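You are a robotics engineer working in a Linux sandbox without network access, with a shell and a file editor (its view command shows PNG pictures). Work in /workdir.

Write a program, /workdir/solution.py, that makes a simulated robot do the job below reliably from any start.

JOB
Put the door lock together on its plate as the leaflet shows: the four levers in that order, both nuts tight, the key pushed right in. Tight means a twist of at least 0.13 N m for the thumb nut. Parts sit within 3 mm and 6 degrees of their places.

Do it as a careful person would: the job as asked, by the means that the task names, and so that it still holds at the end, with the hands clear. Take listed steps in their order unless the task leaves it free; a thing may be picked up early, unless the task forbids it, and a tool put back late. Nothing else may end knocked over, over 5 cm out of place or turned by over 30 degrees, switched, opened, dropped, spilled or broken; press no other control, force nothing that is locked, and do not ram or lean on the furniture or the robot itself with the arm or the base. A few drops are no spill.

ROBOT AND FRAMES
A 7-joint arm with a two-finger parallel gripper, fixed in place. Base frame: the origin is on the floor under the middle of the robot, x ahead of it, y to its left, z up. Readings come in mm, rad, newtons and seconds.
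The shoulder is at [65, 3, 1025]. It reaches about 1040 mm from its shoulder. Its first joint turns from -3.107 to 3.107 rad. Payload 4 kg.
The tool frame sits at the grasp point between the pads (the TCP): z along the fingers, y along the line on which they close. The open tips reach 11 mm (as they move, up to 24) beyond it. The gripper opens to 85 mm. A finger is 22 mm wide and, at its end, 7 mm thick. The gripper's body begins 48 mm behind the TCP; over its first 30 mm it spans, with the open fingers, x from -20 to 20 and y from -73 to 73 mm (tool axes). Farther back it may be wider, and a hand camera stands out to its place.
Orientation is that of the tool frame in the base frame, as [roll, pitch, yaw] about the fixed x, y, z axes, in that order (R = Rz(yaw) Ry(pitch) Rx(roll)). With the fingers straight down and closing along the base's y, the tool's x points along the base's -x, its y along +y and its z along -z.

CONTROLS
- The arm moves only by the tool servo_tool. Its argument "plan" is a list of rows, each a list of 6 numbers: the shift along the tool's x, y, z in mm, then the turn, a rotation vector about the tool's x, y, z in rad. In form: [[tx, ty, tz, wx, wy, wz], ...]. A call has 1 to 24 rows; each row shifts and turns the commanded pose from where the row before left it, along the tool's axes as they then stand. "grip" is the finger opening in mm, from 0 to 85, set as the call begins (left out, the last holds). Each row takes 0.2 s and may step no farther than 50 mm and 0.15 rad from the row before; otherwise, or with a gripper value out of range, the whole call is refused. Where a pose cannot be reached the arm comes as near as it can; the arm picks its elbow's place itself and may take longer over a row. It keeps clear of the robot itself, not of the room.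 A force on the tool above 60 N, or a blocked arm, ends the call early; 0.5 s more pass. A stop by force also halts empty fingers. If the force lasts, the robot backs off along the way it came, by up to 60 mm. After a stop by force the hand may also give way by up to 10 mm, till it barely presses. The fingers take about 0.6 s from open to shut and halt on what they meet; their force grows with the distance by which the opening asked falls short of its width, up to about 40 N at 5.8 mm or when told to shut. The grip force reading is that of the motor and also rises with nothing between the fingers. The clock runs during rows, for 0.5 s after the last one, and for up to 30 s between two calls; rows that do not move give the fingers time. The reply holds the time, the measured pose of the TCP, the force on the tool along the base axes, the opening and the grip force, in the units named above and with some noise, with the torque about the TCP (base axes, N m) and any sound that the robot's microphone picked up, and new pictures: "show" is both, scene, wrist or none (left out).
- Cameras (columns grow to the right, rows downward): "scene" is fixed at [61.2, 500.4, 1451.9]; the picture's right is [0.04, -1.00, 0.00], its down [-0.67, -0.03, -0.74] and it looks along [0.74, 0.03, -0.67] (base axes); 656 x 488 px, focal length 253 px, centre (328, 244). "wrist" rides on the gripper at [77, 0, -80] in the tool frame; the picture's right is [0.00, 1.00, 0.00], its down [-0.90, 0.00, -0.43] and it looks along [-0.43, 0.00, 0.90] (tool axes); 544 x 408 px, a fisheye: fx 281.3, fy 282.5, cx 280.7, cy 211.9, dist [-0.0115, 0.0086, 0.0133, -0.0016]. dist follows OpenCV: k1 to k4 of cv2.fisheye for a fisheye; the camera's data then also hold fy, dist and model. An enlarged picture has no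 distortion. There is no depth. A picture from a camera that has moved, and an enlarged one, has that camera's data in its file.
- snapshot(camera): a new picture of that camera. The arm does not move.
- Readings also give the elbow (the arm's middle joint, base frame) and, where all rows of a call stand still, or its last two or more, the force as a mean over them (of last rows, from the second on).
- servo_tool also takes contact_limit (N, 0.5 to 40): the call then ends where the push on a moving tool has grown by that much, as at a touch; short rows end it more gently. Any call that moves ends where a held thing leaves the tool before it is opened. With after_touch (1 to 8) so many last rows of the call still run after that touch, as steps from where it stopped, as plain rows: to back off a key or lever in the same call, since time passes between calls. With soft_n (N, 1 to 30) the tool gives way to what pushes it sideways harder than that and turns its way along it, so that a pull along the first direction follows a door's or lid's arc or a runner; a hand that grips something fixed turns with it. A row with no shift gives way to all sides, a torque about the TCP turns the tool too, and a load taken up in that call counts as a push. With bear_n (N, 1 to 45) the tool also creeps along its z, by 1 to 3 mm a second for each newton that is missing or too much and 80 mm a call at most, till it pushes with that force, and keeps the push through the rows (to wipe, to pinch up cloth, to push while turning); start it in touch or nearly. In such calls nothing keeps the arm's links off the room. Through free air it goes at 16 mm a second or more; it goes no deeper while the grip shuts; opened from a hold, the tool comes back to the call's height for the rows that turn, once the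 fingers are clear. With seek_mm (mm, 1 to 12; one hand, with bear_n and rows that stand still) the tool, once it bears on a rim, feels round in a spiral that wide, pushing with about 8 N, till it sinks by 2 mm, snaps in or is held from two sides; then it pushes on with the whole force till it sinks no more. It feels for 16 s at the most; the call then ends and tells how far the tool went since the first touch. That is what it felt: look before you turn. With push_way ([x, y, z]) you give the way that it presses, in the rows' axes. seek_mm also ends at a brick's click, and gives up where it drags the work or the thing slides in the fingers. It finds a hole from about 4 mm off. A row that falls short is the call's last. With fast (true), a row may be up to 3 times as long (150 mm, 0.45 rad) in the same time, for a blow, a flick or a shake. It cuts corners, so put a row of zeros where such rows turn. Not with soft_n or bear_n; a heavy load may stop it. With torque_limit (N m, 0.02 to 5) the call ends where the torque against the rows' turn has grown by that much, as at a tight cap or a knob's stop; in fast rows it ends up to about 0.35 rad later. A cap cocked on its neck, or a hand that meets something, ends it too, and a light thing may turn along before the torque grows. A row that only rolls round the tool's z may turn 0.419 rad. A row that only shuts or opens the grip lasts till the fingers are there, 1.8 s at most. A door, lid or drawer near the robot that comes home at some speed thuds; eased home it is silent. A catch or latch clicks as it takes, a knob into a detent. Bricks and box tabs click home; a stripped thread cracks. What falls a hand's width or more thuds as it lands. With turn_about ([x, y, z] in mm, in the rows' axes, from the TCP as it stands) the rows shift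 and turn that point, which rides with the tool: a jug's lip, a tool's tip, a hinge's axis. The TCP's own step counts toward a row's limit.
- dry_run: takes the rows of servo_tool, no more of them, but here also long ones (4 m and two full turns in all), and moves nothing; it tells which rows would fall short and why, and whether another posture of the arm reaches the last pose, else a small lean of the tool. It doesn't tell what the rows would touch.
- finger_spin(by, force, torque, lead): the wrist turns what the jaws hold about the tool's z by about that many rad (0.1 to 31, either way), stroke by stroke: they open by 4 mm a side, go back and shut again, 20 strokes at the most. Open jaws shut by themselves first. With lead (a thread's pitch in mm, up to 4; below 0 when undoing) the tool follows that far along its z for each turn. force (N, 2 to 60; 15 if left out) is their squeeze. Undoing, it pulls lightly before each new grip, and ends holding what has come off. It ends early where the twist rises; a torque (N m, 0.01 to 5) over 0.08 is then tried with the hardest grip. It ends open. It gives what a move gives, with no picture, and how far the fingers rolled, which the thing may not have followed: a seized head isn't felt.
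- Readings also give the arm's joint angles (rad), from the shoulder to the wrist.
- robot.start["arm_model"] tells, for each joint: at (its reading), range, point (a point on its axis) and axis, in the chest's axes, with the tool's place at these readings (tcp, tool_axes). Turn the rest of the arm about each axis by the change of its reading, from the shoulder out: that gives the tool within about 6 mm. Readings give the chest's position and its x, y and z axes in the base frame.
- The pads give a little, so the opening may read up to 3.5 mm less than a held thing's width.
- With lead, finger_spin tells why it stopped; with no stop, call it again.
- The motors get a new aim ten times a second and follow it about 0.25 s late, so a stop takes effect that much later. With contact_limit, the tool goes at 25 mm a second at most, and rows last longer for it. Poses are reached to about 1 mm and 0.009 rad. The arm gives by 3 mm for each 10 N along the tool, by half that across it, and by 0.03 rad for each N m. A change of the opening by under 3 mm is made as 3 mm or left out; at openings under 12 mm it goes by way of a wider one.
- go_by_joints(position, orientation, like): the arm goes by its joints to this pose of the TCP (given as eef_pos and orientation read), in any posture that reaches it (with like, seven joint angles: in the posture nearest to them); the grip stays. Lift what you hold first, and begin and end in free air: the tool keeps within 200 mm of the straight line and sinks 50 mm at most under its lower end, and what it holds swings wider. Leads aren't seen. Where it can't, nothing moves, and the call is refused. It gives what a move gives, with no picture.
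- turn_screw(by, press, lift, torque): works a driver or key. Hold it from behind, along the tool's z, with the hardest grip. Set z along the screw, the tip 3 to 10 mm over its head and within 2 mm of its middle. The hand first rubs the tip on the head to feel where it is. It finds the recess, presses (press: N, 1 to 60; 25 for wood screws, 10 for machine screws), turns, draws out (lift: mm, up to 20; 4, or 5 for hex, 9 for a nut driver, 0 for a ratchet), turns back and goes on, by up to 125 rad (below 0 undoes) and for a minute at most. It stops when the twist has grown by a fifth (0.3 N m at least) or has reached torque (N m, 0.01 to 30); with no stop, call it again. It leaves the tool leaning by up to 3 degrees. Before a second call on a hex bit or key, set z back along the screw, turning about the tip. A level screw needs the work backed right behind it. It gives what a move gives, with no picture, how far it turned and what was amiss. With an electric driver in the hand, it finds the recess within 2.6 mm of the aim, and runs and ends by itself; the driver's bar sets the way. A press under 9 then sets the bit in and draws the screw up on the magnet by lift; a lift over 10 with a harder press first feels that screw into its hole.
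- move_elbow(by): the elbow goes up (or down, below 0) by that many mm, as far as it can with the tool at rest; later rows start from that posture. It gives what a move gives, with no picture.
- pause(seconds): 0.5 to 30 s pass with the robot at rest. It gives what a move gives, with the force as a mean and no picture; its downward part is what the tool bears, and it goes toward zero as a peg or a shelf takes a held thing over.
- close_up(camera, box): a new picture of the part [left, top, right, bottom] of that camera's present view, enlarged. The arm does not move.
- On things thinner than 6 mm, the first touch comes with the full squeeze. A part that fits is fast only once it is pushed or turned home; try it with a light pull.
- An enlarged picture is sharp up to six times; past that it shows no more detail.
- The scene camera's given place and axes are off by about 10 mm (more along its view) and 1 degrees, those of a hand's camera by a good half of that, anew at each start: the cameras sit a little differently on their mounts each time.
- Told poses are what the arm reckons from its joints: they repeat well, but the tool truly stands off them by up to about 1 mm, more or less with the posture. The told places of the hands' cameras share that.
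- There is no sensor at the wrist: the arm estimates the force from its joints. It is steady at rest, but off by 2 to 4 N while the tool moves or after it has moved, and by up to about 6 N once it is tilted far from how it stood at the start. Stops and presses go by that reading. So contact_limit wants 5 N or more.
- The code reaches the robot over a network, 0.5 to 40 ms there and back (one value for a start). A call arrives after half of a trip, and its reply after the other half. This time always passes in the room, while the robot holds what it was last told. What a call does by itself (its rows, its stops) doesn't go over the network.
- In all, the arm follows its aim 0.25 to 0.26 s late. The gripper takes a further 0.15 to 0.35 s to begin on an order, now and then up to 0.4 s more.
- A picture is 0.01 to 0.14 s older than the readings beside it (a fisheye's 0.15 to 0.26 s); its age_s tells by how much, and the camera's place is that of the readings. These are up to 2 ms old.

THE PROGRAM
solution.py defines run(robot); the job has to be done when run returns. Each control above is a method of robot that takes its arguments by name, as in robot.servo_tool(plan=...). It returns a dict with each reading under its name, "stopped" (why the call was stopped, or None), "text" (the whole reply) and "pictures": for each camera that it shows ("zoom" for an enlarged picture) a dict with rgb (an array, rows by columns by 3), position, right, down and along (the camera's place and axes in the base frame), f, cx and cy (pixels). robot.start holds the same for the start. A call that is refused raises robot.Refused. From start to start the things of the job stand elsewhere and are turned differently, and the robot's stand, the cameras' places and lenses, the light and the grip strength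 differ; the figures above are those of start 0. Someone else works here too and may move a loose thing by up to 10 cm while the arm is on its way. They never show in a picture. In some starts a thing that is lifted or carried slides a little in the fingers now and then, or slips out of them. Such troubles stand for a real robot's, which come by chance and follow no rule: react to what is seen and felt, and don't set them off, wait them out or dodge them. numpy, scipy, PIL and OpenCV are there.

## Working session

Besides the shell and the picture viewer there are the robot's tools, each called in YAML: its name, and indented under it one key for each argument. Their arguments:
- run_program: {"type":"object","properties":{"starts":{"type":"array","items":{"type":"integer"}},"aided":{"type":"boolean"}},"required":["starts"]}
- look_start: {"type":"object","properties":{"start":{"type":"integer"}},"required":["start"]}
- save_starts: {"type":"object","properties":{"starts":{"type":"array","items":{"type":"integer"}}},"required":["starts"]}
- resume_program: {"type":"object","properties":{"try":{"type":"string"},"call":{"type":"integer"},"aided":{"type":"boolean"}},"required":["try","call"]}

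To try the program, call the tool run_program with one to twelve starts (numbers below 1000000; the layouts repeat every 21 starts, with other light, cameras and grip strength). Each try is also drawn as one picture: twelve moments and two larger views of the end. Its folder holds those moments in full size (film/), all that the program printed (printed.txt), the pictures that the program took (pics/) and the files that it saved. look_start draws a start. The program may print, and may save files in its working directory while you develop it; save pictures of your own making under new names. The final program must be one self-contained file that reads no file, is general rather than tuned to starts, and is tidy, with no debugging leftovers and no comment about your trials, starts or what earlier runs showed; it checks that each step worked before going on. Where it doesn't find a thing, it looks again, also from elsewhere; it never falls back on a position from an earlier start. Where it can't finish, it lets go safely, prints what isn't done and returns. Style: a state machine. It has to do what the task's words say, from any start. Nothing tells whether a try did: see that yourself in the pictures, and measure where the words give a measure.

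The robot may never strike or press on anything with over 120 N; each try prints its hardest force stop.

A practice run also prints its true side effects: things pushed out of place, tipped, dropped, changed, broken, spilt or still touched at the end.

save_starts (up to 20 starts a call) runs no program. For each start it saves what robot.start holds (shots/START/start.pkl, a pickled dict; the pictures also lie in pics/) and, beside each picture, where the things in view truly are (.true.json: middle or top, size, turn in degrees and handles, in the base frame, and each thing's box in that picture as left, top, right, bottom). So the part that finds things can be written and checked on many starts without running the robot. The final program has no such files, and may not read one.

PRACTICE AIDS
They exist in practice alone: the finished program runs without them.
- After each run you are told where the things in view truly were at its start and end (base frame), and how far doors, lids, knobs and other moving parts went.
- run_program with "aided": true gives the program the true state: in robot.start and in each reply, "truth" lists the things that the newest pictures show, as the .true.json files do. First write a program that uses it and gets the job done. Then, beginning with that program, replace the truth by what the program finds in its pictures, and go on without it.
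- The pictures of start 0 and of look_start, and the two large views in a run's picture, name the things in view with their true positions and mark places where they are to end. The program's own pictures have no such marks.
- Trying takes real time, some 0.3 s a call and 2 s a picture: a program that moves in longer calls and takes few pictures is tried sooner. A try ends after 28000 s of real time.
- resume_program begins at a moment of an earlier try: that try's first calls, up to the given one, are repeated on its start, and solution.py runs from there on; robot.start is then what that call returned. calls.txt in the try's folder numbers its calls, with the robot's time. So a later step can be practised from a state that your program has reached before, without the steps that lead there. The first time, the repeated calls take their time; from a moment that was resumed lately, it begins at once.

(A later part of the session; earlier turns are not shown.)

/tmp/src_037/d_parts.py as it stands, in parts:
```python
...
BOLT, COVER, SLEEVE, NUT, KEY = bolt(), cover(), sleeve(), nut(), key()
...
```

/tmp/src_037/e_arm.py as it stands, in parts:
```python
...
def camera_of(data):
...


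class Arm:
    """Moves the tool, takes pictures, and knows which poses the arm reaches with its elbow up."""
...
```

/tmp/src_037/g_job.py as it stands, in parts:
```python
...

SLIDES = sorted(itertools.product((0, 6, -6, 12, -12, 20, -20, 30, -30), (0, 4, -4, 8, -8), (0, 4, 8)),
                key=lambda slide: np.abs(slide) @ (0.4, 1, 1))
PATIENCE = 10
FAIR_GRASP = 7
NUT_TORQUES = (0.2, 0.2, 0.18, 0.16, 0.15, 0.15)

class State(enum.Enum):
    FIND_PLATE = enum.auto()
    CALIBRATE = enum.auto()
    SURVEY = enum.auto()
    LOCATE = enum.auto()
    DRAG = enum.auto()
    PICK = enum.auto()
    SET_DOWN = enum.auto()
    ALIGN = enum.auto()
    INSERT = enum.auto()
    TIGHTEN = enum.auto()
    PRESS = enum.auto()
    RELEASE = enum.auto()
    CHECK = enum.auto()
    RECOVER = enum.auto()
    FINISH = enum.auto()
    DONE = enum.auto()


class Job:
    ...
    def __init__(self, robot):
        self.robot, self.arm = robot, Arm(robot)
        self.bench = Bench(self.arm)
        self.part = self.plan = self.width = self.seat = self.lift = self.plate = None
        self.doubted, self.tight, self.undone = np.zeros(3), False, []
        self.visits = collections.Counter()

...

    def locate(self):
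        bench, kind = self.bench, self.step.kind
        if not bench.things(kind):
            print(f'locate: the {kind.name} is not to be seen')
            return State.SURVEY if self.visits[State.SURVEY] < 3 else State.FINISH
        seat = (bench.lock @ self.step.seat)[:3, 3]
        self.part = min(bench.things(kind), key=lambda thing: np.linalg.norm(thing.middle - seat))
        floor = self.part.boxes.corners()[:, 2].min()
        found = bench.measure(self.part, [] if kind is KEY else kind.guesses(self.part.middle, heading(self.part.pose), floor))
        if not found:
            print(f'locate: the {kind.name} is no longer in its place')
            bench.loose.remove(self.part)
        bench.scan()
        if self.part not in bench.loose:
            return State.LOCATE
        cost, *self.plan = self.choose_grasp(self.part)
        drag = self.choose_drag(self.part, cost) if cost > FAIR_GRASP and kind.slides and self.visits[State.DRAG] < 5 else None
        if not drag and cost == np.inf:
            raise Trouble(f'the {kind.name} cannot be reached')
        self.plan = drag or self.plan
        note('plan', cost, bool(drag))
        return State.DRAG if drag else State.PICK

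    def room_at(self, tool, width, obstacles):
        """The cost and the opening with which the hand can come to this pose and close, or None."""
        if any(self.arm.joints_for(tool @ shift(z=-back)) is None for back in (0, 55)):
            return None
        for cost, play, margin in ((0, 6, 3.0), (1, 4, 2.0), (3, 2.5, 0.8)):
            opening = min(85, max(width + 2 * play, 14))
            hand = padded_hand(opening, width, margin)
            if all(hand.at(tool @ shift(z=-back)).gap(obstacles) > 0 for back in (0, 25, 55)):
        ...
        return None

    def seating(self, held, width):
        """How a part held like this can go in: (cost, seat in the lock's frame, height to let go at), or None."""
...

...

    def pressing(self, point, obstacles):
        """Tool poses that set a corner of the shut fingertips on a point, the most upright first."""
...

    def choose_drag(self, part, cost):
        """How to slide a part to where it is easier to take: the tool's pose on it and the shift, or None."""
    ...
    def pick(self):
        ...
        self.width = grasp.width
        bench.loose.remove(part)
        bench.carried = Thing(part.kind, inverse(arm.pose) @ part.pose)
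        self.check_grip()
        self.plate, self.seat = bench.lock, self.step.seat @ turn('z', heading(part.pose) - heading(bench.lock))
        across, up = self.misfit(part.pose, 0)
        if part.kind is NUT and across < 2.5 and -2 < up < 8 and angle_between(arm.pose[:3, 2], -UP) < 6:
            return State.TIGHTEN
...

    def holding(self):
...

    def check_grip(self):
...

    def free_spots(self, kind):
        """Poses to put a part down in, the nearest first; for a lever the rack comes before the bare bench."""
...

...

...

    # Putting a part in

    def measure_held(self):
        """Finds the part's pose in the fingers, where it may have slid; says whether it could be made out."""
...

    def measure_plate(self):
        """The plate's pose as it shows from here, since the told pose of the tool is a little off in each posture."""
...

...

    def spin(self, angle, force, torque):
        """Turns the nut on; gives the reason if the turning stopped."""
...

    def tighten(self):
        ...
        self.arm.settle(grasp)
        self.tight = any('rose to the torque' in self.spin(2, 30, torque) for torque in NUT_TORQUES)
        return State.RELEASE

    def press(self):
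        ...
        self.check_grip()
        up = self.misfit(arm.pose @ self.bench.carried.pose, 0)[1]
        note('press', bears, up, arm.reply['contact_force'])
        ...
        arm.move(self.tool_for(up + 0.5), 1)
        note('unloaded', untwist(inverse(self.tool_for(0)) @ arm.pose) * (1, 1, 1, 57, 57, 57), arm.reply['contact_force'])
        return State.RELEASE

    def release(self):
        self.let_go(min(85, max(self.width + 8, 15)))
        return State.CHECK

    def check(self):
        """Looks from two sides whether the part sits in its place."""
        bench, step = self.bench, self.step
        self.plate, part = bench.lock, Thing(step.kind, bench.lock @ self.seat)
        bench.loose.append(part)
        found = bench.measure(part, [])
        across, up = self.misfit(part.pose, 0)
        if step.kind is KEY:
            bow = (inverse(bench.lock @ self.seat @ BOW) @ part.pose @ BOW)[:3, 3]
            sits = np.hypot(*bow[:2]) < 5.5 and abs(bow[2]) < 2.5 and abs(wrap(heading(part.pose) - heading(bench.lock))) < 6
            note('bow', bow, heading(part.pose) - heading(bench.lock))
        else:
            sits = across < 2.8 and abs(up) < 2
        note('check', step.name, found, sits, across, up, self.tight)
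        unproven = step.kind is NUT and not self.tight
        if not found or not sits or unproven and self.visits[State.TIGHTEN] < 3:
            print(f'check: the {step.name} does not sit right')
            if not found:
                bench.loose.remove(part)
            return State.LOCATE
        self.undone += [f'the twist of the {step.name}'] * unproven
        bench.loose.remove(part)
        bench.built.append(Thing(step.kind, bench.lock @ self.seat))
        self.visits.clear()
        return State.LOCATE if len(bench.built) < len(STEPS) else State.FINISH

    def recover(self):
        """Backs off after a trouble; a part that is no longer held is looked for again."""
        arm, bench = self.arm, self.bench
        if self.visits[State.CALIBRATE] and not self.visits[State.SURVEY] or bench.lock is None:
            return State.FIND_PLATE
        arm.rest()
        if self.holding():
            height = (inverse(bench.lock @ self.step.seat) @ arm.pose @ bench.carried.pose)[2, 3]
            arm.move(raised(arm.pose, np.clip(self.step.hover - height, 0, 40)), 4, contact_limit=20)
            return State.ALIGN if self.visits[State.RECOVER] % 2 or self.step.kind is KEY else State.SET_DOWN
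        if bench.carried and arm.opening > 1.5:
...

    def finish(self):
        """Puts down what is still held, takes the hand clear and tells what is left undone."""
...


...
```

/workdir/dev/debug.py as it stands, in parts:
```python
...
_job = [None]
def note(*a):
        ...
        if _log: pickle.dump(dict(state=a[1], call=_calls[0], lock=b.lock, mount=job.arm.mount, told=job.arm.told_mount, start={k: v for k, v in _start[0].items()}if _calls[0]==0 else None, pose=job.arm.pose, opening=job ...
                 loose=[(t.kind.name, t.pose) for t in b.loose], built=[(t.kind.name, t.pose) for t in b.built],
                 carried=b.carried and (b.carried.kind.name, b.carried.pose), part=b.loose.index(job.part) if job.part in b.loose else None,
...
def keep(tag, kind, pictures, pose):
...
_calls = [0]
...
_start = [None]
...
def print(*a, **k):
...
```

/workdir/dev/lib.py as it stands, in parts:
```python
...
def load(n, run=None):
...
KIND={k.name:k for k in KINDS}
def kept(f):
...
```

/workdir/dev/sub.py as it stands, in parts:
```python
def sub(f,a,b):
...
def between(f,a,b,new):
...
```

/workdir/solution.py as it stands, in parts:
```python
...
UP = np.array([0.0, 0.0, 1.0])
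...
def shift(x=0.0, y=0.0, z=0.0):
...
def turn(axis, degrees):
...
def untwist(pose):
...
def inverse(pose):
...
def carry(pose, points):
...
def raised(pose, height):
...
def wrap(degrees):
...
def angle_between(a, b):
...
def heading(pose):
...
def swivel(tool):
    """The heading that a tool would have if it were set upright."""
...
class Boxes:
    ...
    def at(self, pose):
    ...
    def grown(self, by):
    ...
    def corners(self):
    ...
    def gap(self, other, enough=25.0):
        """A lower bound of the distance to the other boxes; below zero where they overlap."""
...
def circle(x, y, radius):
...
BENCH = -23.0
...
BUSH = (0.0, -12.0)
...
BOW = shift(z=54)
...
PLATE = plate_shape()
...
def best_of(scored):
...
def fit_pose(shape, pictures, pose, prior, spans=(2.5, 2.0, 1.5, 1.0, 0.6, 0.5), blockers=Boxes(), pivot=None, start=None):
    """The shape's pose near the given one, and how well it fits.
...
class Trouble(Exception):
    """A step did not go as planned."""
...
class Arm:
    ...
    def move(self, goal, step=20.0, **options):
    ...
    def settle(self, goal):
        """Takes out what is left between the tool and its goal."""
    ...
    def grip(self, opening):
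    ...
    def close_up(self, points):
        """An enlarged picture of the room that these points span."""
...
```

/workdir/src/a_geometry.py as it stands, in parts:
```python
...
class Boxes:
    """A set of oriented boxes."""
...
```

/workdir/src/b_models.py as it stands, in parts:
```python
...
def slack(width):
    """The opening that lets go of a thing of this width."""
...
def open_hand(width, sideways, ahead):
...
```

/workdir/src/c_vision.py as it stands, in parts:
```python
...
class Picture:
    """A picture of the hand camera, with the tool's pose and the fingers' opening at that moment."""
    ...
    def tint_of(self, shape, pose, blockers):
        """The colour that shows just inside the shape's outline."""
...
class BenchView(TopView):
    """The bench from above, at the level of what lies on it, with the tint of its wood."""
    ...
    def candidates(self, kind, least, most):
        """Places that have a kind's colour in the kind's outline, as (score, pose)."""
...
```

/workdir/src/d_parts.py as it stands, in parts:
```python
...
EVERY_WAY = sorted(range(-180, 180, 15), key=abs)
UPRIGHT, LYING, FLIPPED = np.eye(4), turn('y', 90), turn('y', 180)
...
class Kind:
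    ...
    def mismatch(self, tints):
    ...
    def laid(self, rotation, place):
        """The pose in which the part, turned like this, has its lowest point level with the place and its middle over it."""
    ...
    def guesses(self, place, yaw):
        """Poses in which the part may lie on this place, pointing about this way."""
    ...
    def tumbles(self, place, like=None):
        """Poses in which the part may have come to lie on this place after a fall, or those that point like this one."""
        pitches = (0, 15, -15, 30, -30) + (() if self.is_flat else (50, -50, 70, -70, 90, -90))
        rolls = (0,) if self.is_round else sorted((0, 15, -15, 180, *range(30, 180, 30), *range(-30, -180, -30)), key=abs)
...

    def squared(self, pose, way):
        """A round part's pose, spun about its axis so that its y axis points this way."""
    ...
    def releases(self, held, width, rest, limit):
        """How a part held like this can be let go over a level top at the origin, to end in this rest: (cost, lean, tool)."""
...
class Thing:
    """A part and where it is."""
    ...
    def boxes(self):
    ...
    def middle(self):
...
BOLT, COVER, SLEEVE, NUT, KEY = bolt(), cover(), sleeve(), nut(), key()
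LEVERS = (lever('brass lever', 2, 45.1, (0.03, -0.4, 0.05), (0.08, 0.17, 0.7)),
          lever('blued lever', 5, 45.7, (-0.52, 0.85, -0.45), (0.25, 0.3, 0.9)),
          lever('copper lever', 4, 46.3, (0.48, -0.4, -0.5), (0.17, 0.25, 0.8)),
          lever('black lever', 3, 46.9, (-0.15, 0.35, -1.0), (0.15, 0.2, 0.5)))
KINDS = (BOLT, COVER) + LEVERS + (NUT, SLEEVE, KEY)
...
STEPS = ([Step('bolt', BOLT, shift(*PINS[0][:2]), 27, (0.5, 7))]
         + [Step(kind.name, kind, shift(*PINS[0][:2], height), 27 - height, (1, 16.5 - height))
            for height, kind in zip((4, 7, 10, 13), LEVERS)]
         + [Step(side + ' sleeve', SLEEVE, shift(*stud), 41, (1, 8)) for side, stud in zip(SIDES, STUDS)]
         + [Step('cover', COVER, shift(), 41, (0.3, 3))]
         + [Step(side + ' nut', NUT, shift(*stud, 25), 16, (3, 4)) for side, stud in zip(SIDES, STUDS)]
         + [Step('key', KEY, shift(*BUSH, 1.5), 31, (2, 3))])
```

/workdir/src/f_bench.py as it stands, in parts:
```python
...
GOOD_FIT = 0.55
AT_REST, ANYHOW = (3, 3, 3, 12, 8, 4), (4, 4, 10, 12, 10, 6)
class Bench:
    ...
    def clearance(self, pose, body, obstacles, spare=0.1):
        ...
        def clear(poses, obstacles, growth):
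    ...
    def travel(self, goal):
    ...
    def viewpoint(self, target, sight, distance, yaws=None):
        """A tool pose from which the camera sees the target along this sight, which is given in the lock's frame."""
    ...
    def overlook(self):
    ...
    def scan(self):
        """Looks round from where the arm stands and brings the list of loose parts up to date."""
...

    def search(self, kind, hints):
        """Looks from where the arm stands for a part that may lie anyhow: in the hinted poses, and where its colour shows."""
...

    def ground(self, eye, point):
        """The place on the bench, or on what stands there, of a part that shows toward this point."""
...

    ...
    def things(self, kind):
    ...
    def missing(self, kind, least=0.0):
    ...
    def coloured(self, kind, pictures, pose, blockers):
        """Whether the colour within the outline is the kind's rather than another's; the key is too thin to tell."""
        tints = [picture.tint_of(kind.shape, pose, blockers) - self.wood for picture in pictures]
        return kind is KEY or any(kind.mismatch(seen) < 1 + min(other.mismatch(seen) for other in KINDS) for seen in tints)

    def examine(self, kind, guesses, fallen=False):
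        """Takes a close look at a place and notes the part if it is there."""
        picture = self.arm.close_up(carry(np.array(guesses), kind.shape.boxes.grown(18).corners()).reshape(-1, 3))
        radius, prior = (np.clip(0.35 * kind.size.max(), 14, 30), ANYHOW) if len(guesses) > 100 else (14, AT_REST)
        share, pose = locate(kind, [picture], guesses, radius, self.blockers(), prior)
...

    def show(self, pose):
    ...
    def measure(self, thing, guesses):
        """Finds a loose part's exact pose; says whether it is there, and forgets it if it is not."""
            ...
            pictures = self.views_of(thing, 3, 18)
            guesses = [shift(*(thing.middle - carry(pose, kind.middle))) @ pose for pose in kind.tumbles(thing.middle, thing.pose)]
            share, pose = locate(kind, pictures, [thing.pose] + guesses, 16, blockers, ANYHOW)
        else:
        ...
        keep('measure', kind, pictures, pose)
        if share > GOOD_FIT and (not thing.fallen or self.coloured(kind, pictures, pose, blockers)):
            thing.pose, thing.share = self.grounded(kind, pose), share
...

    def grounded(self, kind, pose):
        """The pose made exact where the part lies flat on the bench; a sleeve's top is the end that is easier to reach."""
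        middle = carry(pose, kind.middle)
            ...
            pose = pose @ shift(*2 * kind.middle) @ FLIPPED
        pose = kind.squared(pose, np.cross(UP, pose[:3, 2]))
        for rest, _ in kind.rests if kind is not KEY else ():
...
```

```bash
cd /workdir && python3 - <<'EOF'
exec(open('/workdir/dev/sub.py').read())
sub('f_bench.py', "ANYHOW) if len(guesses) > 100 else", "ANYHOW) if fallen else")
J='g_job.py'
between(J, 'SLIDES = sorted', 'FAIR_GRASP', 'PATIENCE = 16\n')
sub(J, "NUT_TORQUES =", "NUDGES = ((0, 0), (0, 0), (0.6, 0), (-0.6, 0), (0, 0.6), (0, -0.6))\nNUT_TORQUES =")
sub(J, "    LOCATE = enum.auto()\n", "    HUNT = enum.auto()\n    LOCATE = enum.auto()\n")
sub(J, '''        self.doubted, self.tight, self.undone = np.zeros(3), False, []
''', '''        self.doubted, self.traces, self.secured, self.undone = np.zeros(3), [], False, []
''')
between(J, '    def locate(self):', '    def room_at', '''    def hunt(self):
        """Looks for a part that fell or is missing: first where it was last, then all over the bench."""
        bench, kind = self.bench, self.step.kind
        hints = [bench.lock @ self.step.seat] + self.traces[-2:]
        last = np.r_[carry(hints[-1], kind.middle)[:2], bench.level]
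        places = [carry(bench.lock, np.array([x, y, BENCH])) for x in range(-180, 301, 120) for y in (-130, 45)]
        places.sort(key=lambda place: np.linalg.norm(place - last))
        for sight, place in itertools.product(((0.05, 0.05), (0.3, 0.35), (-0.3, 0.35)), [last] + places):
            pose = bench.viewpoint(place, sight, 280)
            if pose is not None:
                bench.travel(pose)
                bench.search(kind, hints)
                if not bench.missing(kind):
                    break
        return State.LOCATE if bench.things(kind) else State.FINISH

    def locate(self):
        bench, kind = self.bench, self.step.kind
        if not bench.things(kind):
            print(f'locate: the {kind.name} is not to be seen')
            return State.HUNT if self.visits[State.SURVEY] else State.SURVEY
        seat = (bench.lock @ self.step.seat)[:3, 3]
        part = self.part = min(bench.things(kind), key=lambda thing: np.linalg.norm(thing.middle - seat))
        place = np.r_[part.middle[:2], part.boxes.corners()[:, 2].min()]
        found = bench.measure(part, [] if kind is KEY else kind.guesses(place, heading(part.pose)))
        self.traces.append(part.pose)
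        if found and self.is_done(part):
            return self.next_step(part)
        if not found:
            print(f'locate: the {kind.name} is no longer in its place')
        bench.scan()
        if part not in bench.loose:
            return State.HUNT if part.fallen else State.LOCATE
        cost, *self.plan = self.choose_grasp(part)
        awkward = cost == np.inf or cost > FAIR_GRASP and not part.fallen
        drag = self.choose_drag(part, cost) if awkward and kind.is_flat and self.visits[State.DRAG] < 5 else None
        if not drag and cost == np.inf:
            raise Trouble(f'the {kind.name} cannot be reached')
        self.plan = drag or self.plan
        note('plan', cost, bool(drag))
        return State.DRAG if drag else State.PICK

''')
between(J, '    def seating(self', '    def pressing', '''    def seating(self, held, width, seats=None, margin=0.8):
        """How a part held like this can go in: (cost, seat in the lock's frame, height to let go at), or None."""
        bench, step = self.bench, self.step
        if angle_between(held[:3, 2], -UP) > (6 if step.kind is NUT else 60):
            return None
        hand, obstacles = open_hand(width, margin, margin), bench.obstacles(self.part)
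        yaws = [90 + yaw - swivel(inverse(held)) for yaw in EVERY_WAY] if step.kind.is_round else [0]
        for lift, seat in itertools.product(np.arange(*step.lifts, 0.7), seats or [step.seat @ turn('z', yaw) for yaw in yaws]):
            tools = [bench.lock @ raised(seat, height) @ inverse(held) for height in (lift, step.hover)]
            if all(bench.clearance(tool, hand, obstacles) > 0 for tool in tools):
                return lift / 5, seat, lift
        return None

    def sequel(self, part, grasp):
        """The cost of what follows a grasp: the part goes straight in, or has to be put down once, or twice."""
        kind, held, detour = part.kind, inverse(grasp.pose), 16 if part.fallen else 8
        seating = self.seating(held, grasp.width)
        return seating[0] if seating else detour if any(kind.releases(held, grasp.width, *kind.rests[0])) else 3 * detour

    def choose_grasp(self, part):
        """The best grasp, with its cost and its opening."""
        obstacles, best = self.bench.obstacles(part), (np.inf, None, None)
        for grasp in part.kind.grasps:
            tool = part.pose @ grasp.pose
            lean = np.degrees(np.arccos(np.clip(-tool[2, 2], -1, 1)))
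            room = lean < 62 and grasp.cost + lean / 30 < best[0] and self.room_at(tool, grasp.width, obstacles)
            if room and grasp.cost + lean / 30 + room[0] < best[0]:
                cost = grasp.cost + lean / 30 + room[0] + self.sequel(part, grasp)
                best = min(best, (cost, grasp, room[1]), key=lambda item: item[0])
        return best

''')
sub(J, '''        bench.loose.remove(part)
        bench.carried = Thing(part.kind, inverse(arm.pose) @ part.pose)
        self.check_grip()
        self.plate, self.seat = bench.lock, self.step.seat @ turn('z', heading(part.pose) - heading(bench.lock))
        across, up = self.misfit(part.pose, 0)
''', '''        bench.loose.remove(part)
        bench.carried, bench.mirages, self.secured = Thing(part.kind, inverse(arm.pose) @ part.pose), [], False
        self.check_grip()
        self.plate, self.seat = bench.lock, self.step.seat @ turn('z', heading(part.pose) - heading(bench.lock))
        across, up = self.misfit(0)
''')
between(J, '    def free_spots', '    # Putting a part in', '''    def free_spots(self, kind, rest, lean):
        """Places to put a part down on, the nearest first; for a lever the rack comes before the bare bench."""
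        bench, obstacles, margin = self.bench, self.bench.obstacles(), 12 + lean / 3
        room = kind.shape.boxes.at(kind.laid(rest, 0.5 * UP))
        room = sum((room.at(shift(x, y)) for x, y in circle(0, 0, margin)[::3]), room)
        racks = [shift(-180, y, BENCH + 8) for y in range(-110, 40, 10) if kind in LEVERS and lean <= 45]
        places = [shift(x, y, BENCH) for x in range(-120, 300, 20) for y in range(-160, 40, 20)]
        for spots, yaws in ((racks, (0, 180)), (places, range(0, 360, 45))):
            spots.sort(key=lambda spot: np.linalg.norm((bench.lock @ spot - self.arm.pose)[:3, 3]))
            poses = (bench.lock @ spot @ turn('z', yaw) for spot in spots for yaw in yaws)
            yield from (pose for pose in poses if room.at(pose).gap(obstacles, 1) > 0)

    def choose_spot(self):
        """Where and how to put the held part down so that it is easiest to take again: the tool's pose and the part."""
        bench, carried = self.bench, self.bench.carried
        kind, hand, obstacles = carried.kind, open_hand(self.width, 2, 0.5), bench.obstacles()
        for rest, limit in kind.rests:
            for _, lean, tool in sorted(kind.releases(carried.pose, self.width, rest, limit), key=lambda item: item[0]):
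                spots = (spot for spot in self.free_spots(kind, rest, lean)
                         if all(bench.clearance(raised(spot @ tool, height), hand, obstacles) > 0 for height in (0, 20)))
                options, fallen = [], lean > 15 or rest is not UPRIGHT
                for spot in itertools.islice(spots, 12):
                    part = Thing(kind, spot @ kind.laid(rest, np.zeros(3)), fallen=fallen)
                    options.append((-self.choose_grasp(part)[0], spot @ tool, part))
                    if options[-1][0] > -FAIR_GRASP:
                        break
                if options:
                    note('spot', bench.show(best_of(options)[2].pose), lean, bench.show(best_of(options)[1]), [round(o[0], 1) for o in options])
                    return best_of(options)[1:]
        raise Trouble(f'there is no room to put the {kind.name} down')

    def set_down(self):
        """Puts the part down where it can be taken again in a better way."""
        self.measure_held()
        tool, part = self.choose_spot()
        self.bench.travel(raised(tool, 20))
        self.arm.move(tool, 2, contact_limit=6)
        self.let_go()
        self.traces.append(part.pose)
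        if part.fallen:
            return State.HUNT
        self.bench.loose.append(part)
        return State.LOCATE

    def let_go(self):
        self.arm.grip(slack(self.width))
        self.bench.carried = None
        self.arm.move(self.arm.pose @ shift(z=-45), 6)

''')
between(J, '    def measure_plate', '    def spin(', '''    def measure_lock(self):
        """The lock's pose as it shows from here, since the told pose of the tool is a little off in each posture.

        The cover has some play, so the key is aimed by the cover and all else by the plate.
        """
        arm, bench = self.arm, self.bench
        shape = COVER.shape if self.step.kind is KEY else PLATE
        picture = arm.close_up(PLATE.boxes.part(slice(1, None)).at(bench.lock).corners())
        others = [thing.boxes for thing in bench.built if thing.kind.shape is not shape]
        blockers = sum(others, bench.carried.boxes.at(arm.pose)).grown(1)
        pose, share = fit_pose(shape, [picture], bench.lock, (1, 1, 0.3, 0.05, 0.05, 0.2), (1.5, 1, 0.6, 0.5), blockers)
        note('plate', share, untwist(inverse(bench.lock) @ pose) * (1, 1, 1, 57, 57, 57))
        keep('plate', COVER if self.step.kind is KEY else None, [picture], pose)
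        return pose if share > 0.5 else bench.lock

    def tool_for(self, height):
        """The tool's pose that holds the part this high over its seat."""
        return self.plate @ raised(self.seat, height) @ inverse(self.bench.carried.pose)

    def misfit(self, height):
        """How far the held part is from where it should be at this height over its seat: across and up."""
        return self.step.kind.misfit(self.arm.pose @ self.bench.carried.pose, self.plate @ raised(self.seat, height))

    def align(self):
        arm, bench = self.arm, self.bench
        self.plate = bench.lock
        for attempt in range(4):
            held = bench.carried.pose
            seating = attempt and self.seating(held, self.width, [self.seat], 0.5) or self.seating(held, self.width)
            if seating is None:
                return State.SET_DOWN
            _, self.seat, self.lift = seating
            error = untwist(inverse(arm.pose) @ self.tool_for(self.step.hover))
            if attempt and np.linalg.norm(error[:3]) < 3 and np.linalg.norm(error[3:]) < 0.04:
                return State.INSERT
            bench.travel(self.tool_for(self.step.hover))
            if not self.measure_held():
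                raise Trouble(f'the {self.step.kind.name} cannot be made out in the fingers')
            self.plate = self.measure_lock()
        raise Trouble(f'the {self.step.name} does not come to rest in the fingers')

    def insert(self):
        arm, step = self.arm, self.step
        self.plate = self.plate @ shift(*NUDGES[(self.visits[State.INSERT] - 1) % len(NUDGES)])
        arm.settle(self.tool_for(step.hover))
        goal = self.tool_for(self.lift)
        stopped = arm.move(goal, 2, contact_limit=7)
        if step.kind is not KEY:
            self.measure_held()
        across, up = self.misfit(self.lift)
        note('inserted', stopped, self.lift, untwist(inverse(goal) @ arm.pose)[:3], arm.reply['contact_force'], 'misfit', across, up)
        if across > 3 or up > {NUT: 4.5, KEY: 14 - self.lift}.get(step.kind, 3.5):
            raise Trouble(f'the {step.name} does not go in')
        if step.kind is KEY and self.lift < 3:
            return State.PRESS
        return State.TIGHTEN if step.kind is NUT else State.RELEASE

''')
sub(J, "self.tight = any('rose", "self.secured = any('rose")
sub(J, "up = self.misfit(arm.pose @ self.bench.carried.pose, 0)[1]", "up = self.misfit(0)[1]")
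sub(J, '''        note('unloaded',''', '''        self.secured = True
        note('unloaded',''')
between(J, '    def release(self):', '    def finish(self):', '''    def release(self):
        self.let_go()
        return State.CHECK

    def check(self):
        """Looks from two sides whether the part sits in its place."""
        part = Thing(self.step.kind, self.bench.lock @ self.step.seat)
        self.bench.loose.append(part)
        found = self.bench.measure(part, [])
        if found and self.is_done(part):
            return self.next_step(part)
        print(f'check: the {self.step.name} does not sit right')
        part.fallen = True
        self.traces.append(part.pose)
        return State.LOCATE if found else State.HUNT

    def is_done(self, part):
        """Whether the part sits in its place and is secured there; a nut is left alone after three tries at that."""
        kind, seat = part.kind, self.bench.lock @ self.step.seat
        if kind is KEY:
            bow = (inverse(seat @ BOW) @ part.pose @ BOW)[:3, 3]
            note('bow', bow, heading(part.pose) - heading(seat), self.secured)
            return self.secured and np.hypot(*bow[:2]) < 5.5 and abs(bow[2]) < 2.5 and abs(wrap(heading(part.pose) - heading(seat))) < 6
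        across, up = kind.misfit(part.pose, seat)
        note('check', self.step.name, across, up, self.secured)
        return across < 2.8 and abs(up) < 2 and (kind is not NUT or self.secured or self.visits[State.TIGHTEN] >= 3)

    def next_step(self, part):
        bench, step = self.bench, self.step
        self.undone += [f'the twist of the {step.name}'] * (step.kind is NUT and not self.secured)
        bench.loose.remove(part)
        bench.built.append(Thing(step.kind, bench.lock @ step.seat, np.inf))
        bench.mirages, self.traces, self.secured = [], [], False
        self.visits.clear()
        return State.LOCATE if len(bench.built) < len(STEPS) else State.FINISH

    def recover(self):
        """Backs off after a trouble; a part that is no longer held is looked for again."""
        arm, bench = self.arm, self.bench
        if self.visits[State.CALIBRATE] and not self.visits[State.SURVEY] or bench.lock is None:
            return State.FIND_PLATE
        arm.rest()
        if self.holding():
            height = (inverse(bench.lock @ self.step.seat) @ arm.pose @ bench.carried.pose)[2, 3]
            arm.move(raised(arm.pose, np.clip(self.step.hover - height, 0, 40)), 4, contact_limit=20)
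            return State.ALIGN if self.visits[State.RECOVER] % 3 or self.step.kind is KEY else State.SET_DOWN
        if bench.carried:
            self.traces.append(arm.pose @ bench.carried.pose)
            arm.grip(slack(arm.opening) if arm.opening > 1.5 else 0)
        if self.part:
            self.part.fallen = True
        bench.carried = None
        arm.move(arm.pose @ shift(z=-45), 6)
        return State.HUNT if bench.missing(self.step.kind) else State.LOCATE

''')
sub('d_parts.py', "shift(*BUSH, 1.5), 31, (2, 3))", "shift(*BUSH, 1.5), 31, (2, 14))")
EOF
sed -i 's/loose=\[(t.kind.name, t.pose) for t in b.loose\]/wood=b.wood, loose=[(t.kind.name, t.pose, t.share, t.fallen) for t in b.loose]/; s/b.loose = \[Thing(K\[k\], p) for k, p in d\[.loose.\]\]; b.built = \[Thing(K\[k\], p) for k, p in d\[.built.\]\]/b.wood = d.get("wood"); b.loose = [Thing(K[k], *p) for k, *p in d["loose"]]; b.built = [Thing(K[k], p, np.inf) for k, p in d["built"]]/' dev/debug.py; grep -n "wood" dev/debug.py | cut -c1-200; sh dev/build.sh; python3 -m pyflakes solution.py 2>/dev/null | head; OFFLINE=1 python3 -c "
import time;t=time.time();exec(open('solution.py').read());print(time.time()-t,{k.name:len(k.grasps) for k in KINDS})"
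```

```text
14:                 wood=b.wood, loose=[(t.kind.name, t.pose, t.share, t.fallen) for t in b.loose], built=[(t.kind.name, t.pose) for t in b.built],
50:    b.wood = d.get("wood"); b.loose = [Thing(K[k], *p) for k, *p in d["loose"]]; b.built = [Thing(K[k], p, np.inf) for k, p in d["built"]]
1.0234098434448242 {'bolt': 1212, 'cover': 660, 'brass lever': 7304, 'blued lever': 7304, 'copper lever': 7304, 'black lever': 7304, 'nut': 2880, 'sleeve': 5400, 'key': 11156}
```

```bash
cd /workdir && cat dev/build.sh && cat >> dev/debug.py <<'EOF'
INJECT = {}
import random
_rnd = random.Random(0)
_follow = Arm.follow
def _dropping_follow(self, poses, **options):
    job = _job[0]
    if INJECT and job and job.bench.carried and len(poses) > 3 and not options and INJECT.get(job.step.name, 0) > 0:
        INJECT[job.step.name] -= 1
        _rnd.seed(int(abs(_start[0]['eef_pos'][0] * 10)) + _calls[0])
        n = _rnd.choice([_rnd.randrange(1, len(poses)), _rnd.randrange(len(poses) * 2 // 3, len(poses))])
        _follow(self, poses[:n])
        note('  INJECTED drop at', job.bench.show(self.pose @ job.bench.carried.pose))
        _follow(self, poses[n:n + 2], grip=float(min(85, job.width + 12)))
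        self.grip(max(0, job.width - 9) if job.width > 22 else 0)
        return True
    return _follow(self, poses, **options)
Arm.follow = _dropping_follow
EOF
ls runs/037_start5/state_6* runs/037_start8/state_1[01]*; python3 dev/resume.py 037_start5 650 RECOVER
```

```text
cd /workdir && cat src/[a-z]_*.py dev/debug.py > solution.py && OFFLINE=1 python3 solution.py
runs/037_start5/state_602_ALIGN.pkl
runs/037_start5/state_607_INSERT.pkl
runs/037_start5/state_614_TIGHTEN.pkl
runs/037_start5/state_623_RELEASE.pkl
runs/037_start5/state_625_CHECK.pkl
runs/037_start5/state_629_LOCATE.pkl
runs/037_start5/state_635_PICK.pkl
runs/037_start5/state_648_ALIGN.pkl
runs/037_start5/state_650_RECOVER.pkl
runs/037_start5/state_655_LOCATE.pkl
runs/037_start5/state_655_SURVEY.pkl
runs/037_start5/state_678_LOCATE.pkl
runs/037_start5/state_678_SURVEY.pkl
runs/037_start5/state_698_LOCATE.pkl
runs/037_start5/state_698_SURVEY.pkl
runs/037_start8/state_107_ALIGN.pkl
runs/037_start8/state_112_INSERT.pkl
runs/037_start8/state_115_RECOVER.pkl
runs/037_start8/state_119_LOCATE.pkl
runs/037_start8/state_119_SURVEY.pkl
/workdir/runs/037_start5/state_650_RECOVER.pkl
```

resume_program:
  try: "037_start5"
  call: 650
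  aided: true

```text
start 5: the program ran to its end; ended at 3755 s after 631 calls; force stops 0; side effects: none; picture: runs/039_start5/film.png
truly, at the start (base frame, mm): lock bolt middle [562.0, -307.0, 746.0], turned -54.0 degrees; brass lever middle [548.0, -377.0, 749.0], turned -135.0 degrees; blued lever middle [401.0, -306.0, 746.0], turned -139.0 degrees; copper lever middle [592.0, -428.0, 749.0], turned -141.0 degrees; black lever middle [480.0, -335.0, 749.0], turned -132.0 degrees; spacer sleeve middle [288.0, -472.0, 751.0], turned -35.0 degrees; spacer sleeve middle [538.0, -527.0, 751.0], turned -158.0 degrees; lock cover middle [291.0, -674.0, 752.0], turned 120.0 degrees; door key middle [168.0, -628.0, 775.0], turned -135.0 degrees; thumb nut middle [237.0, -460.0, 748.0], turned 53.0 degrees; thumb nut middle [269.0, -509.0, 748.0], turned -169.0 degrees; leaflet middle [553.0, -638.0, 995.0], turned -135.0 degrees
truly, at the end (base frame, mm): lock bolt middle [417.0, -521.0, 769.0], turned -135.0 degrees; lock cover middle [417.0, -502.0, 776.0], turned -135.0 degrees; door key middle [410.0, -492.0, 797.0], turned -157.0 degrees; thumb nut middle [376.0, -523.0, 796.0], turned 159.0 degrees; thumb nut middle [438.0, -461.0, 796.0], turned -62.0 degrees
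solution.py:1302: UserWarning: Gimbal lock detected. Setting third angle to zero since it is not possible to uniquely determine all angles.
  state = getattr(self, state.name.lower())()
check: the key does not sit right
locate: the key is no longer in its place
locate: the key cannot be reached
locate: the key is no longer in its place
locate: the key is no longer in its place
locate: the key is no longer in its place
locate: the key is no longer in its place
locate: the key is no longer in its place
locate: the key is no longer in its place
locate: the key is no longer in its place
locate: the key is no longer in its place
locate: the key is no longer in its place
locate: the key is no longer in its place
locate: the key is no longer in its place
locate: the key is no longer in its place
Not done: key
```

```bash
cd /workdir && head -70 runs/039_start5/log.txt | cut -c1-190; cat dev/keeps.py
```

```text
== RECOVER key t=1523 call 650 cpu 2
== HUNT key t=1529 call 653 cpu 2
examine key 1 0.51 [  1.6 -23.7  -1.4   3.6   1.7   0.3] True T:OFF d=[150.5   1.8  47.9] tilt=3/87 yaw-47
examine key 1 0.34 [ 51.3 -18.4  49.9   1.9   1.7   2.5] True T:OFF d=[120.  -38.1  99.3] tilt=2/87 yaw-45
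examine key 4116 0.63 [ 53.6 -40.4   8.4  -3.2 -64.9 -87.5] True T:OFF d=[129.4 -45.9  38.7] tilt=64/87 yaw-135
examine key 4116 0.61 [ 124.1 -147.4  -22.7  -60.7   -3.2   42.7] True T:OFF d=[ 8.5 -0.9 12.1] tilt=60/87 yaw-4
examine key 4116 0.59 [ -40.1  -25.6    3.5   -2.3  -76.2 -179.7] True T:OFF d=[160.8   5.8  27.6] tilt=76/87 yaw+132
examine key 4116 0.58 [ 55.5 -30.6   7.9  -8.4  43.6 173.7] True T:OFF d=[128.4 -18.1  48.2] tilt=44/87 yaw+126
examine key 4116 0.53 [ 30.8 -30.3   4.   -7.8  40.2 174.5] True T:OFF d=[144.9  -1.7  45.7] tilt=40/87 yaw+126
examine key 4116 0.63 [   0.2  -28.6   39.  -124.3    5.   -90.1] True T:OFF d=[132.6 -18.2  38.5] tilt=124/87 yaw-137
examine key 4116 0.75 [ 133.9 -156.1  -19.8   86.2  -30.3 -131.4] True T:ok d=[ 1.   0.7 -4.2] tilt=86/87 yaw-179
examine key 4116 0.77 [ 133.9 -156.3  -20.3   85.9  -30.4 -131.2] True T:OFF d=[ 0.9  0.9 -4.5] tilt=86/87 yaw-178
examine key 4116 0.45 [ 23.4 -30.7   2.7 -65.6   4.2 -89.7] True T:OFF d=[113.  -31.6  35. ] tilt=65/87 yaw-137
== LOCATE key t=1532 call 666 cpu 61
measure key 0.97 [ 134.1 -156.3  -20.2  -87.1   14.3   47.9] 3 True T:ok d=[ 0.6 -1.1  0.1] tilt=87/87 yaw+0
bow [  93.75 -106.95  -74.05] 47.93 False
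plan 22.48 False
== PICK key t=1612 call 677 cpu 67
grasp [  -5.3  -19.8   28.  -105.   -90.     0. ] 6.6 18.6
last look 0.87 [-0.06 -0.3  -0.15  0.   -0.    0.  ]
at grasp [-0.19 -0.13  0.33 -0.   -0.    0.  ] [-0.6, 0.0, 0.3]
gripped 6.4 37.8 [-0.6, 0.1, 0.4]
== ALIGN key t=1649 call 692 cpu 67
== SET_DOWN key t=1649 call 692 cpu 67
held 0.56 [-0.22 -0.31  3.58 -0.19  9.35  0.76] T:ok d=[-0.2 -1.  -2. ] tilt=77/87 yaw+2
spot [ 153.5 -140.   -18.5  -90.     0.    90. ] 14.0 [ 124.3 -141.7    8.6  176.9    1.9  179.3] [np.float64(-18.8), np.float64(-18.8), np.float64(-13.5), np.float64(-18.8), np.float64(-18.
== HUNT key t=1691 call 700 cpu 93
examine key 1 0.19 [ 137.5 -175.7  -21.9  -86.9   15.6   47. ] True T:OFF d=[-5.7 13.5 -1.4] tilt=87/87 yaw-43
examine key 1 0.63 [ 153.  -137.8  -21.5  -90.5   -2.6   90.4] True T:ok d=[ 0.4 -0.2 -2.9] tilt=90/87 yaw+0
examine key 4116 0.52 [  51.9   34.1   14.8  -22.9   56.7 -109.4] True T:OFF d=[149.3 -53.9  48.4] tilt=59/87 yaw+159
examine key 4116 0.83 [ 153.  -137.7  -21.3  -89.5   12.7   90.6] True T:ok d=[ 0.9 -0.9 -2.3] tilt=89/87 yaw+0
examine key 4116 0.62 [  61.5  -38.8   46.8 -136.8    2.    10.4] True T:OFF d=[132.9 -42.2  40.4] tilt=136/87 yaw-80
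examine key 4116 0.56 [  50.7  -39.2   49.3 -154.6  -30.5   95.3] True T:OFF d=[141.2 -17.2  40.3] tilt=141/87 yaw+4
examine key 4116 0.89 [ 153.  -138.2  -20.5  -89.4   15.8   89.9] True T:ok d=[ 0.9 -0.9 -1.4] tilt=89/87 yaw+0
examine key 4116 0.85 [ 153.  -138.2  -20.1  -89.8   15.3   89.9] True T:ok d=[ 0.9 -0.8 -1.3] tilt=89/87 yaw+0
examine key 4116 0.47 [ 128.7 -142.1   31.3 -144.1    1.6   79.1] True T:OFF d=[ 8.7  8.9 21.8] tilt=144/87 yaw-11
examine key 4116 0.4 [ 96.6 -58.4   5.4 -79.3  63.  101.8] True T:OFF d=[ 97.5 -17.1  25.5] tilt=85/87 yaw+11
examine key 4116 0.84 [ 153.  -137.8  -21.2  -89.2   13.6   90.4] True T:ok d=[ 0.9 -0.9 -2.1] tilt=89/87 yaw+0
== LOCATE key t=1697 call 715 cpu 151
measure key 0.95 [ 153.  -137.9  -20.2  -87.    14.7   90.8] 3 True T:ok d=[ 0.9 -1.   0.2] tilt=87/87 yaw+0
bow [  98.1  -125.94  -73.96] 90.75 False
last look 0.96 [-0.31  0.9   0.56 -0.   -0.   -0.  ]
plan 20.71 False
== PICK key t=1777 call 729 cpu 157
grasp [  -4.8  -18.1   40.4  180.    33.  -105. ] 6.6 14
last look 0.93 [-0.44 -0.19 -0.12  0.    0.   -0.  ]
at grasp [-0.38  0.03  0.38 -0.    0.   -0.  ] [-2.4, -0.4, -2.0]
gripped 6.4 37.4 [-2.3, -1.4, 0.7]
== ALIGN key t=1812 call 744 cpu 157
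held 0.84 [-0.59  0.77  1.09 -0.35  1.35  0.45] T:ok d=[ 1.4 -2.1  0.1] tilt=1/1 yaw+2
plate 0.87 [ 0.29  0.58  0.06 -0.   -0.    0.06]
== INSERT key t=1828 call 751 cpu 161
inserted False 9.7 [-0.15 -0.61  0.27] [-0.3, -0.9, 0.1] misfit 0.65 -0.12
== RELEASE key t=1841 call 756 cpu 161
== CHECK key t=1846 call 758 cpu 161
measure key 0.24 [-3.4 -8.1 -1.5 -1.1 -0.  -1.7] 2 True T:ok d=[ 2.9 -0.7 -1.9] tilt=1/5 yaw+20
!! check: the key does not sit right
== HUNT key t=1867 call 768 cpu 161
examine key 1 0.38 [ -3.5 -27.6 -12.2   0.    4.6   0.3] True T:OFF d=[-13.4  11.5 -12.7] tilt=4/5 yaw+22
examine key 1 0.0 [ 147.5 -144.8  -20.2  -87.    14.7   90.8] True T:OFF d=[-175.1    9.7  -49.8] tilt=87/5 yaw+113
examine key 1 0.33 [ -2.1 -27.7  -6.5   0.3   1.7   0.3] True T:OFF d=[-13.3  11.9  -7. ] tilt=1/5 yaw+22
examine key 4116 0.39 [ 58.8  10.2  17.1  -8.5 -15.4 -11.3] True T:OFF d=[-17.8 -56.2  15.5] tilt=17/5 yaw+11
examine key 4116 0.59 [ 48.3 -29.6  27.7  -1.8  56.7 179.4] True T:OFF d=[-26.2  -5.4  12.2] tilt=56/5 yaw-158
examine key 4116 0.63 [ -52.5  -25.2   63.3  165.3   11.6 -102.8] True T:OFF d=[35.1 42.2 -3.1] tilt=161/5 yaw-80
examine key 4116 0.58 [-54.6 -26.   54.3 172.8  43.  -87.9] True T:OFF d=[45.3 32.3 -4.2] tilt=136/5 yaw-65
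examine key 4116 0.56 [ -60.3  -36.1   28.2  168.2   77.7 -100. ] True T:OFF d=[ 46.6  33.7 -12.8] tilt=102/5 yaw-77
examine key 4116 0.66 [ 35.7 -29.4  67.9 179.   -0.2   8.7] True T:OFF d=[-36.7 -16.5   0.4] tilt=179/5 yaw+30
examine key 4116 0.77 [  41.1  -31.    27.9    0.3   20.  -179.7] True T:OFF d=[-33.2 -11.7  25.5] tilt=19/5 yaw-157
examine key 4116 0.58 [   7.2  -29.8   43.  -168.8   59.3   13.7] True T:OFF d=[ 3.6 24.6 -7.4] tilt=120/5 yaw+35
examine key 4116 0.57 [   7.4  -29.8   27.6   -0.7   38.4 -179.5] True T:OFF d=[-2.6 18.6 19.9] tilt=38/5 yaw-157
# list the keep number of each logged picture line
import sys
n=0
for l in open(f'/workdir/runs/{sys.argv[1]}/log.txt'):
    if l.startswith(('examine','measure','held','plate','last look','dragged')): n+=1; tag=f'#{n} '
    else: tag=''
    if l.startswith('=='): call=int(l.split('call ')[1].split()[0])
    if int(sys.argv[2])<=call<=int(sys.argv[3]) and not l.startswith('  stopped: servo_tool stopped in row') : print((tag+l.rstrip())[:int(sys.argv[4]) if len(sys.argv)>4 else 150])
```

```bash
cd /workdir && cat > dev/t_tint.py <<'EOF'
exec(open('/workdir/dev/lib.py').read())
res=collections.defaultdict(list)
def wood_of(run,lock):
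    out=[]
    for f in sorted(glob.glob(run+'/pics/*_wrist.json'))[2:7]:
        d=json.load(open(f)); d['rgb']=cv2.imread(f[:-4]+'png')[:,:,::-1]
        p=Picture(d,camera_of(d),85,np.eye(4)); p.hand=Boxes()
        out.append(BenchView(p,lock).wood)
    return out
for run in sorted(glob.glob('/workdir/runs/03[47]_*')):
    lock=pickle.load(open(sorted(glob.glob(run+'/state_*'))[-1],'rb'))['lock']
    if lock is None: continue
    woods=wood_of(run,lock); wood=woods[-1]
    print(run[-10:],np.ptp(woods,axis=0))
    for f in sorted(glob.glob(run+'/keep_*measure.pkl')):
        tag,k,ps,pose=kept(f)
        ts=[p.tint_of(k.shape,pose,Boxes())-wood for p in ps]
        m={o.name:min(o.mismatch(t)-min(q.mismatch(t) for q in KINDS) for t in ts) for o in KINDS}
        res[k.name].append((m,run[-10:]+f[-16:-12]))
for n,v in res.items():
    print(n,len(v),'own',[(round(m[n],1),t) for m,t in sorted(v,key=lambda x:-x[0][n])[:3]],'| others',{o.name[:6]:round(min(m[o.name] for m,_ in v),1) for o in LEVERS+(BOLT,) if KIND[n] in LEVERS+(BOLT,) and o.name!=n})
EOF
python3 dev/t_tint.py 2>&1 | sed 's/np.float64//g'
```

```text
034_start1 [0.   0.01 0.14]
34_start13 [0.01 0.02 0.14]
34_start17 [0.   0.01 0.1 ]
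034_start2 [0.   0.01 0.12]
034_start6 [0.01 0.01 0.07]
037_start2 [0.   0.02 0.05]
037_start3 [0.   0.02 0.17]
037_start4 [0.   0.02 0.09]
037_start5 [0.01 0.02 0.2 ]
037_start7 [0.01 0.02 0.11]
037_start8 [0.01 0.02 0.07]
bolt 26 own [((0.1), '037_start2_014'), ((0.1), '034_start2_015'), ((0.1), '34_start13_038')] | others {'brass ': (4.0), 'blued ': (1.5), 'copper': (3.9), 'black ': (0.4)}
brass lever 21 own [((0.3), '037_start2_025'), ((0.3), '034_start2_026'), ((0.3), '34_start17_020')] | others {'blued ': (3.6), 'copper': (1.1), 'black ': (3.0), 'bolt': (3.1)}
blued lever 29 own [((2.9), '034_start2_029'), ((1.5), '034_start6_032'), ((0.0), '034_start1_032')] | others {'brass ': (0.2), 'copper': (1.2), 'black ': (0.4), 'bolt': (0.4)}
copper lever 30 own [((0.0), '034_start1_040'), ((0.0), '034_start1_043'), ((0.0), '034_start1_048')] | others {'brass ': (2.5), 'blued ': (3.3), 'black ': (3.2), 'bolt': (2.9)}
black lever 22 own [((0.0), '034_start1_049'), ((0.0), '034_start1_055'), ((0.0), '34_start13_060')] | others {'brass ': (3.2), 'blued ': (0.8), 'copper': (2.7), 'bolt': (0.6)}
sleeve 41 own [((0.2), '034_start1_062'), ((0.1), '034_start1_061'), ((0.1), '037_start5_108')] | others {}
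cover 23 own [((0.0), '034_start1_068'), ((0.0), '034_start1_073'), ((0.0), '34_start13_079')] | others {}
nut 46 own [((0.5), '037_start2_084'), ((0.4), '037_start2_078'), ((0.4), '034_start2_083')] | others {}
key 20 own [((0.6), '034_start2_084'), ((0.1), '034_start2_090'), ((0.1), '037_start5_129')] | others {}
```

```bash
cd /workdir && python3 - <<'EOF'
exec(open('/workdir/dev/sub.py').read())
B='f_bench.py'; J='g_job.py'
between(B,'    def search(self','    def ground(', '''    def search(self, kind, last):
        """Looks from where the arm stands for a part that may lie anyhow: where its colour shows, and where it was last."""
        view = self.overlook()[1]
        for spot in [pose[:3, 3] for _, pose in view.candidates(kind, 0.15, 8)] + [last]:
            if self.missing(kind, 0.8) and angle_between(spot - view.eye, -UP) < 36:
                self.examine(kind, kind.tumbles(self.ground(view.eye, spot)), fallen=True)

''')
sub(B, "another's; the key is too thin to tell.", "another's.")
sub(B, "return kind is KEY or any(kind.mismatch", "return any(kind.mismatch")
sub(B, "if share > GOOD_FIT and (not thing.fallen or self.coloured(kind, pictures, pose, blockers)):", "if share > GOOD_FIT and self.coloured(kind, pictures, pose, blockers):")
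sub(B, '''    def grounded(self''', '''    def confirm(self, kind, pose):
        """The part, noted as a loose one, if it is about in this pose; a key may have turned in its hole."""
        thing = Thing(kind, pose)
        self.loose.append(thing)
        spins = [pose @ turn('z', angle) for angle in range(-75, 76, 15) if kind is KEY]
        return thing if self.measure(thing, spins) else None

    def grounded(self''')
sub(B, '''            guesses = [shift(*(thing.middle''', '''            tumbles = [shift(*(thing.middle''')
sub(B, "[thing.pose] + guesses, 16, blockers, ANYHOW)", "[thing.pose] + tumbles, 16, blockers, ANYHOW)")
sub('d_parts.py', "(() if self.is_flat else (50, -50, 70, -70, 90, -90))", "(() if self.is_flat else (50, -50)) + (70, -70, 90, -90) * self.is_round")
between(J, '    def hunt(self):', '        places.sort(', '''    def hunt(self):
        """Looks for a part that fell or is missing: in its seat, where it was taken from, and then all over the bench."""
        bench, kind, seat = self.bench, self.step.kind, self.bench.lock @ self.step.seat
        last = np.r_[carry((self.traces or [seat])[-1], kind.middle)[:2], bench.level]
        for pose in [seat] + self.traces[-2:-1]:
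            part = np.linalg.norm((carry(pose, kind.middle) - last)[:2]) < 40 and bench.confirm(kind, pose)
            if part:
                part.fallen = True
                return State.LOCATE
        places = [carry(bench.lock, np.array([x, y, BENCH])) for x in range(-180, 301, 120) for y in (-130, 45)]
''')
sub(J, "bench.search(kind, hints)", "bench.search(kind, last)")
sub(J, "16 if part.fallen else 8\n", "8 + 8 * part.fallen + 6 * self.visits[State.SET_DOWN]\n")
sub(J, '''        part = Thing(self.step.kind, self.bench.lock @ self.step.seat)
        self.bench.loose.append(part)
        found = self.bench.measure(part, [])
        if found and self.is_done(part):
            return self.next_step(part)
        print(f'check: the {self.step.name} does not sit right')
        part.fallen = True
        self.traces.append(part.pose)
        return State.LOCATE if found else State.HUNT
''', '''        seat = self.bench.lock @ self.step.seat
        part = self.bench.confirm(self.step.kind, seat)
        if part and self.is_done(part):
            return self.next_step(part)
        print(f'check: the {self.step.name} does not sit right')
        self.traces = [seat]
        if part is None:
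            return State.HUNT
        part.fallen = True
        return State.LOCATE
''')
sub(J, '''        self.plate, self.seat = bench.lock, self.step.seat @ turn('z', heading(part.pose) - heading(bench.lock))
        across, up = self.misfit(0)
        if part.kind is NUT and across < 2.5 and -2 < up < 8 and angle_between(arm.pose[:3, 2], -UP) < 6:
            return State.TIGHTEN
''', '''        spin = heading(part.pose) - heading(bench.lock)
        self.plate, self.seat = bench.lock, self.step.seat @ turn('z', spin * part.kind.is_round)
        across, up = self.misfit(0)
        if part.kind is NUT and across < 2.5 and -2 < up < 8 and angle_between(arm.pose[:3, 2], -UP) < 6:
            return State.TIGHTEN
        if part.kind is KEY and bench.in_keyhole(part.pose) and self.seating(bench.carried.pose, self.width):
            arm.move(self.tool_for(max((inverse(bench.lock @ self.seat) @ part.pose)[2, 3], 0) + 1), 1, contact_limit=15)
            return State.PRESS
''')
sub(B, '''    def grounded(self''', '''    def in_keyhole(self, pose):
        tip = (inverse(self.lock @ shift(*BUSH)) @ pose)[:3, 3]
        return np.hypot(*tip[:2]) < 6 and tip[2] < 12 and angle_between(pose[:3, 2], UP) < 12

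    def grounded(self''')
sub(B, '''        pose = kind.squared(pose, np.cross''', '''        if kind is KEY and self.in_keyhole(pose) and abs(wrap(heading(pose) - heading(self.lock))) > 90:
            pose = pose @ turn('z', 180)
        pose = kind.squared(pose, np.cross''')
sub(B, '''"""The pose made exact where the part lies flat on the bench; a sleeve's top is the end that is easier to reach."""''',
'''"""The pose made exact where the part lies flat on the bench, and settled where it looks the same both ways round."""''')
EOF
python3 dev/resume.py 039_start5 758 CHECK
```

```text
/workdir/runs/039_start5/state_758_CHECK.pkl
```

```bash
cd /workdir && head -3 runs/039_start5/calls.txt | cut -c1-200; wc -l runs/039_start5/calls.txt; grep -n "^\(756\|757\|758\|759\|106\|107\|108\)\b" runs/039_start5/calls.txt | cut -c1-160
```

```text
1 1.3 s move_elbow
2 2.9 s pause
3 9.6 s servo_tool
1281 runs/039_start5/calls.txt
106:106 163.7 s servo_tool
107:107 163.7 s close_up
108:108 165.8 s servo_tool
756:756 1840.9 s servo_tool
757:757 1843.1 s servo_tool
758:758 1846.4 s servo_tool
759:759 1847.4 s move_elbow
```

resume_program:
  try: "039_start5"
  call: 758
  aided: true

```text
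start 5: the program ran to its end; ended at 2815 s after 394 calls; force stops 0; side effects: none; picture: runs/040_start5/film.png
truly, at the start (base frame, mm): lock bolt middle [562.0, -307.0, 746.0], turned -54.0 degrees; brass lever middle [548.0, -377.0, 749.0], turned -135.0 degrees; blued lever middle [401.0, -306.0, 746.0], turned -139.0 degrees; copper lever middle [592.0, -428.0, 749.0], turned -141.0 degrees; black lever middle [480.0, -335.0, 749.0], turned -132.0 degrees; spacer sleeve middle [288.0, -472.0, 751.0], turned -35.0 degrees; spacer sleeve middle [538.0, -527.0, 751.0], turned -158.0 degrees; lock cover middle [291.0, -674.0, 752.0], turned 120.0 degrees; door key middle [168.0, -628.0, 775.0], turned -135.0 degrees; thumb nut middle [237.0, -460.0, 748.0], turned 53.0 degrees; thumb nut middle [269.0, -509.0, 748.0], turned -169.0 degrees; leaflet middle [553.0, -638.0, 995.0], turned -135.0 degrees
truly, at the end (base frame, mm): lock bolt middle [417.0, -521.0, 769.0], turned -135.0 degrees; blued lever middle [429.0, -504.0, 771.0], turned -135.0 degrees; lock cover middle [417.0, -502.0, 776.0], turned -135.0 degrees; door key middle [405.0, -492.0, 796.0], turned -135.0 degrees; thumb nut middle [376.0, -523.0, 796.0], turned 159.0 degrees; thumb nut middle [438.0, -461.0, 796.0], turned -62.0 degrees
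check: the key does not sit right
solution.py:1312: UserWarning: Gimbal lock detected. Setting third angle to zero since it is not possible to uniquely determine all angles.
  state = getattr(self, state.name.lower())()
align: the key does not come to rest in the fingers
check: the key does not sit right
align: the key cannot be made out in the fingers
insert: the key does not go in
insert: the key does not go in
insert: the key does not go in
insert: the key does not go in
insert: the key does not go in
check: the key does not sit right
The lock is assembled.
```

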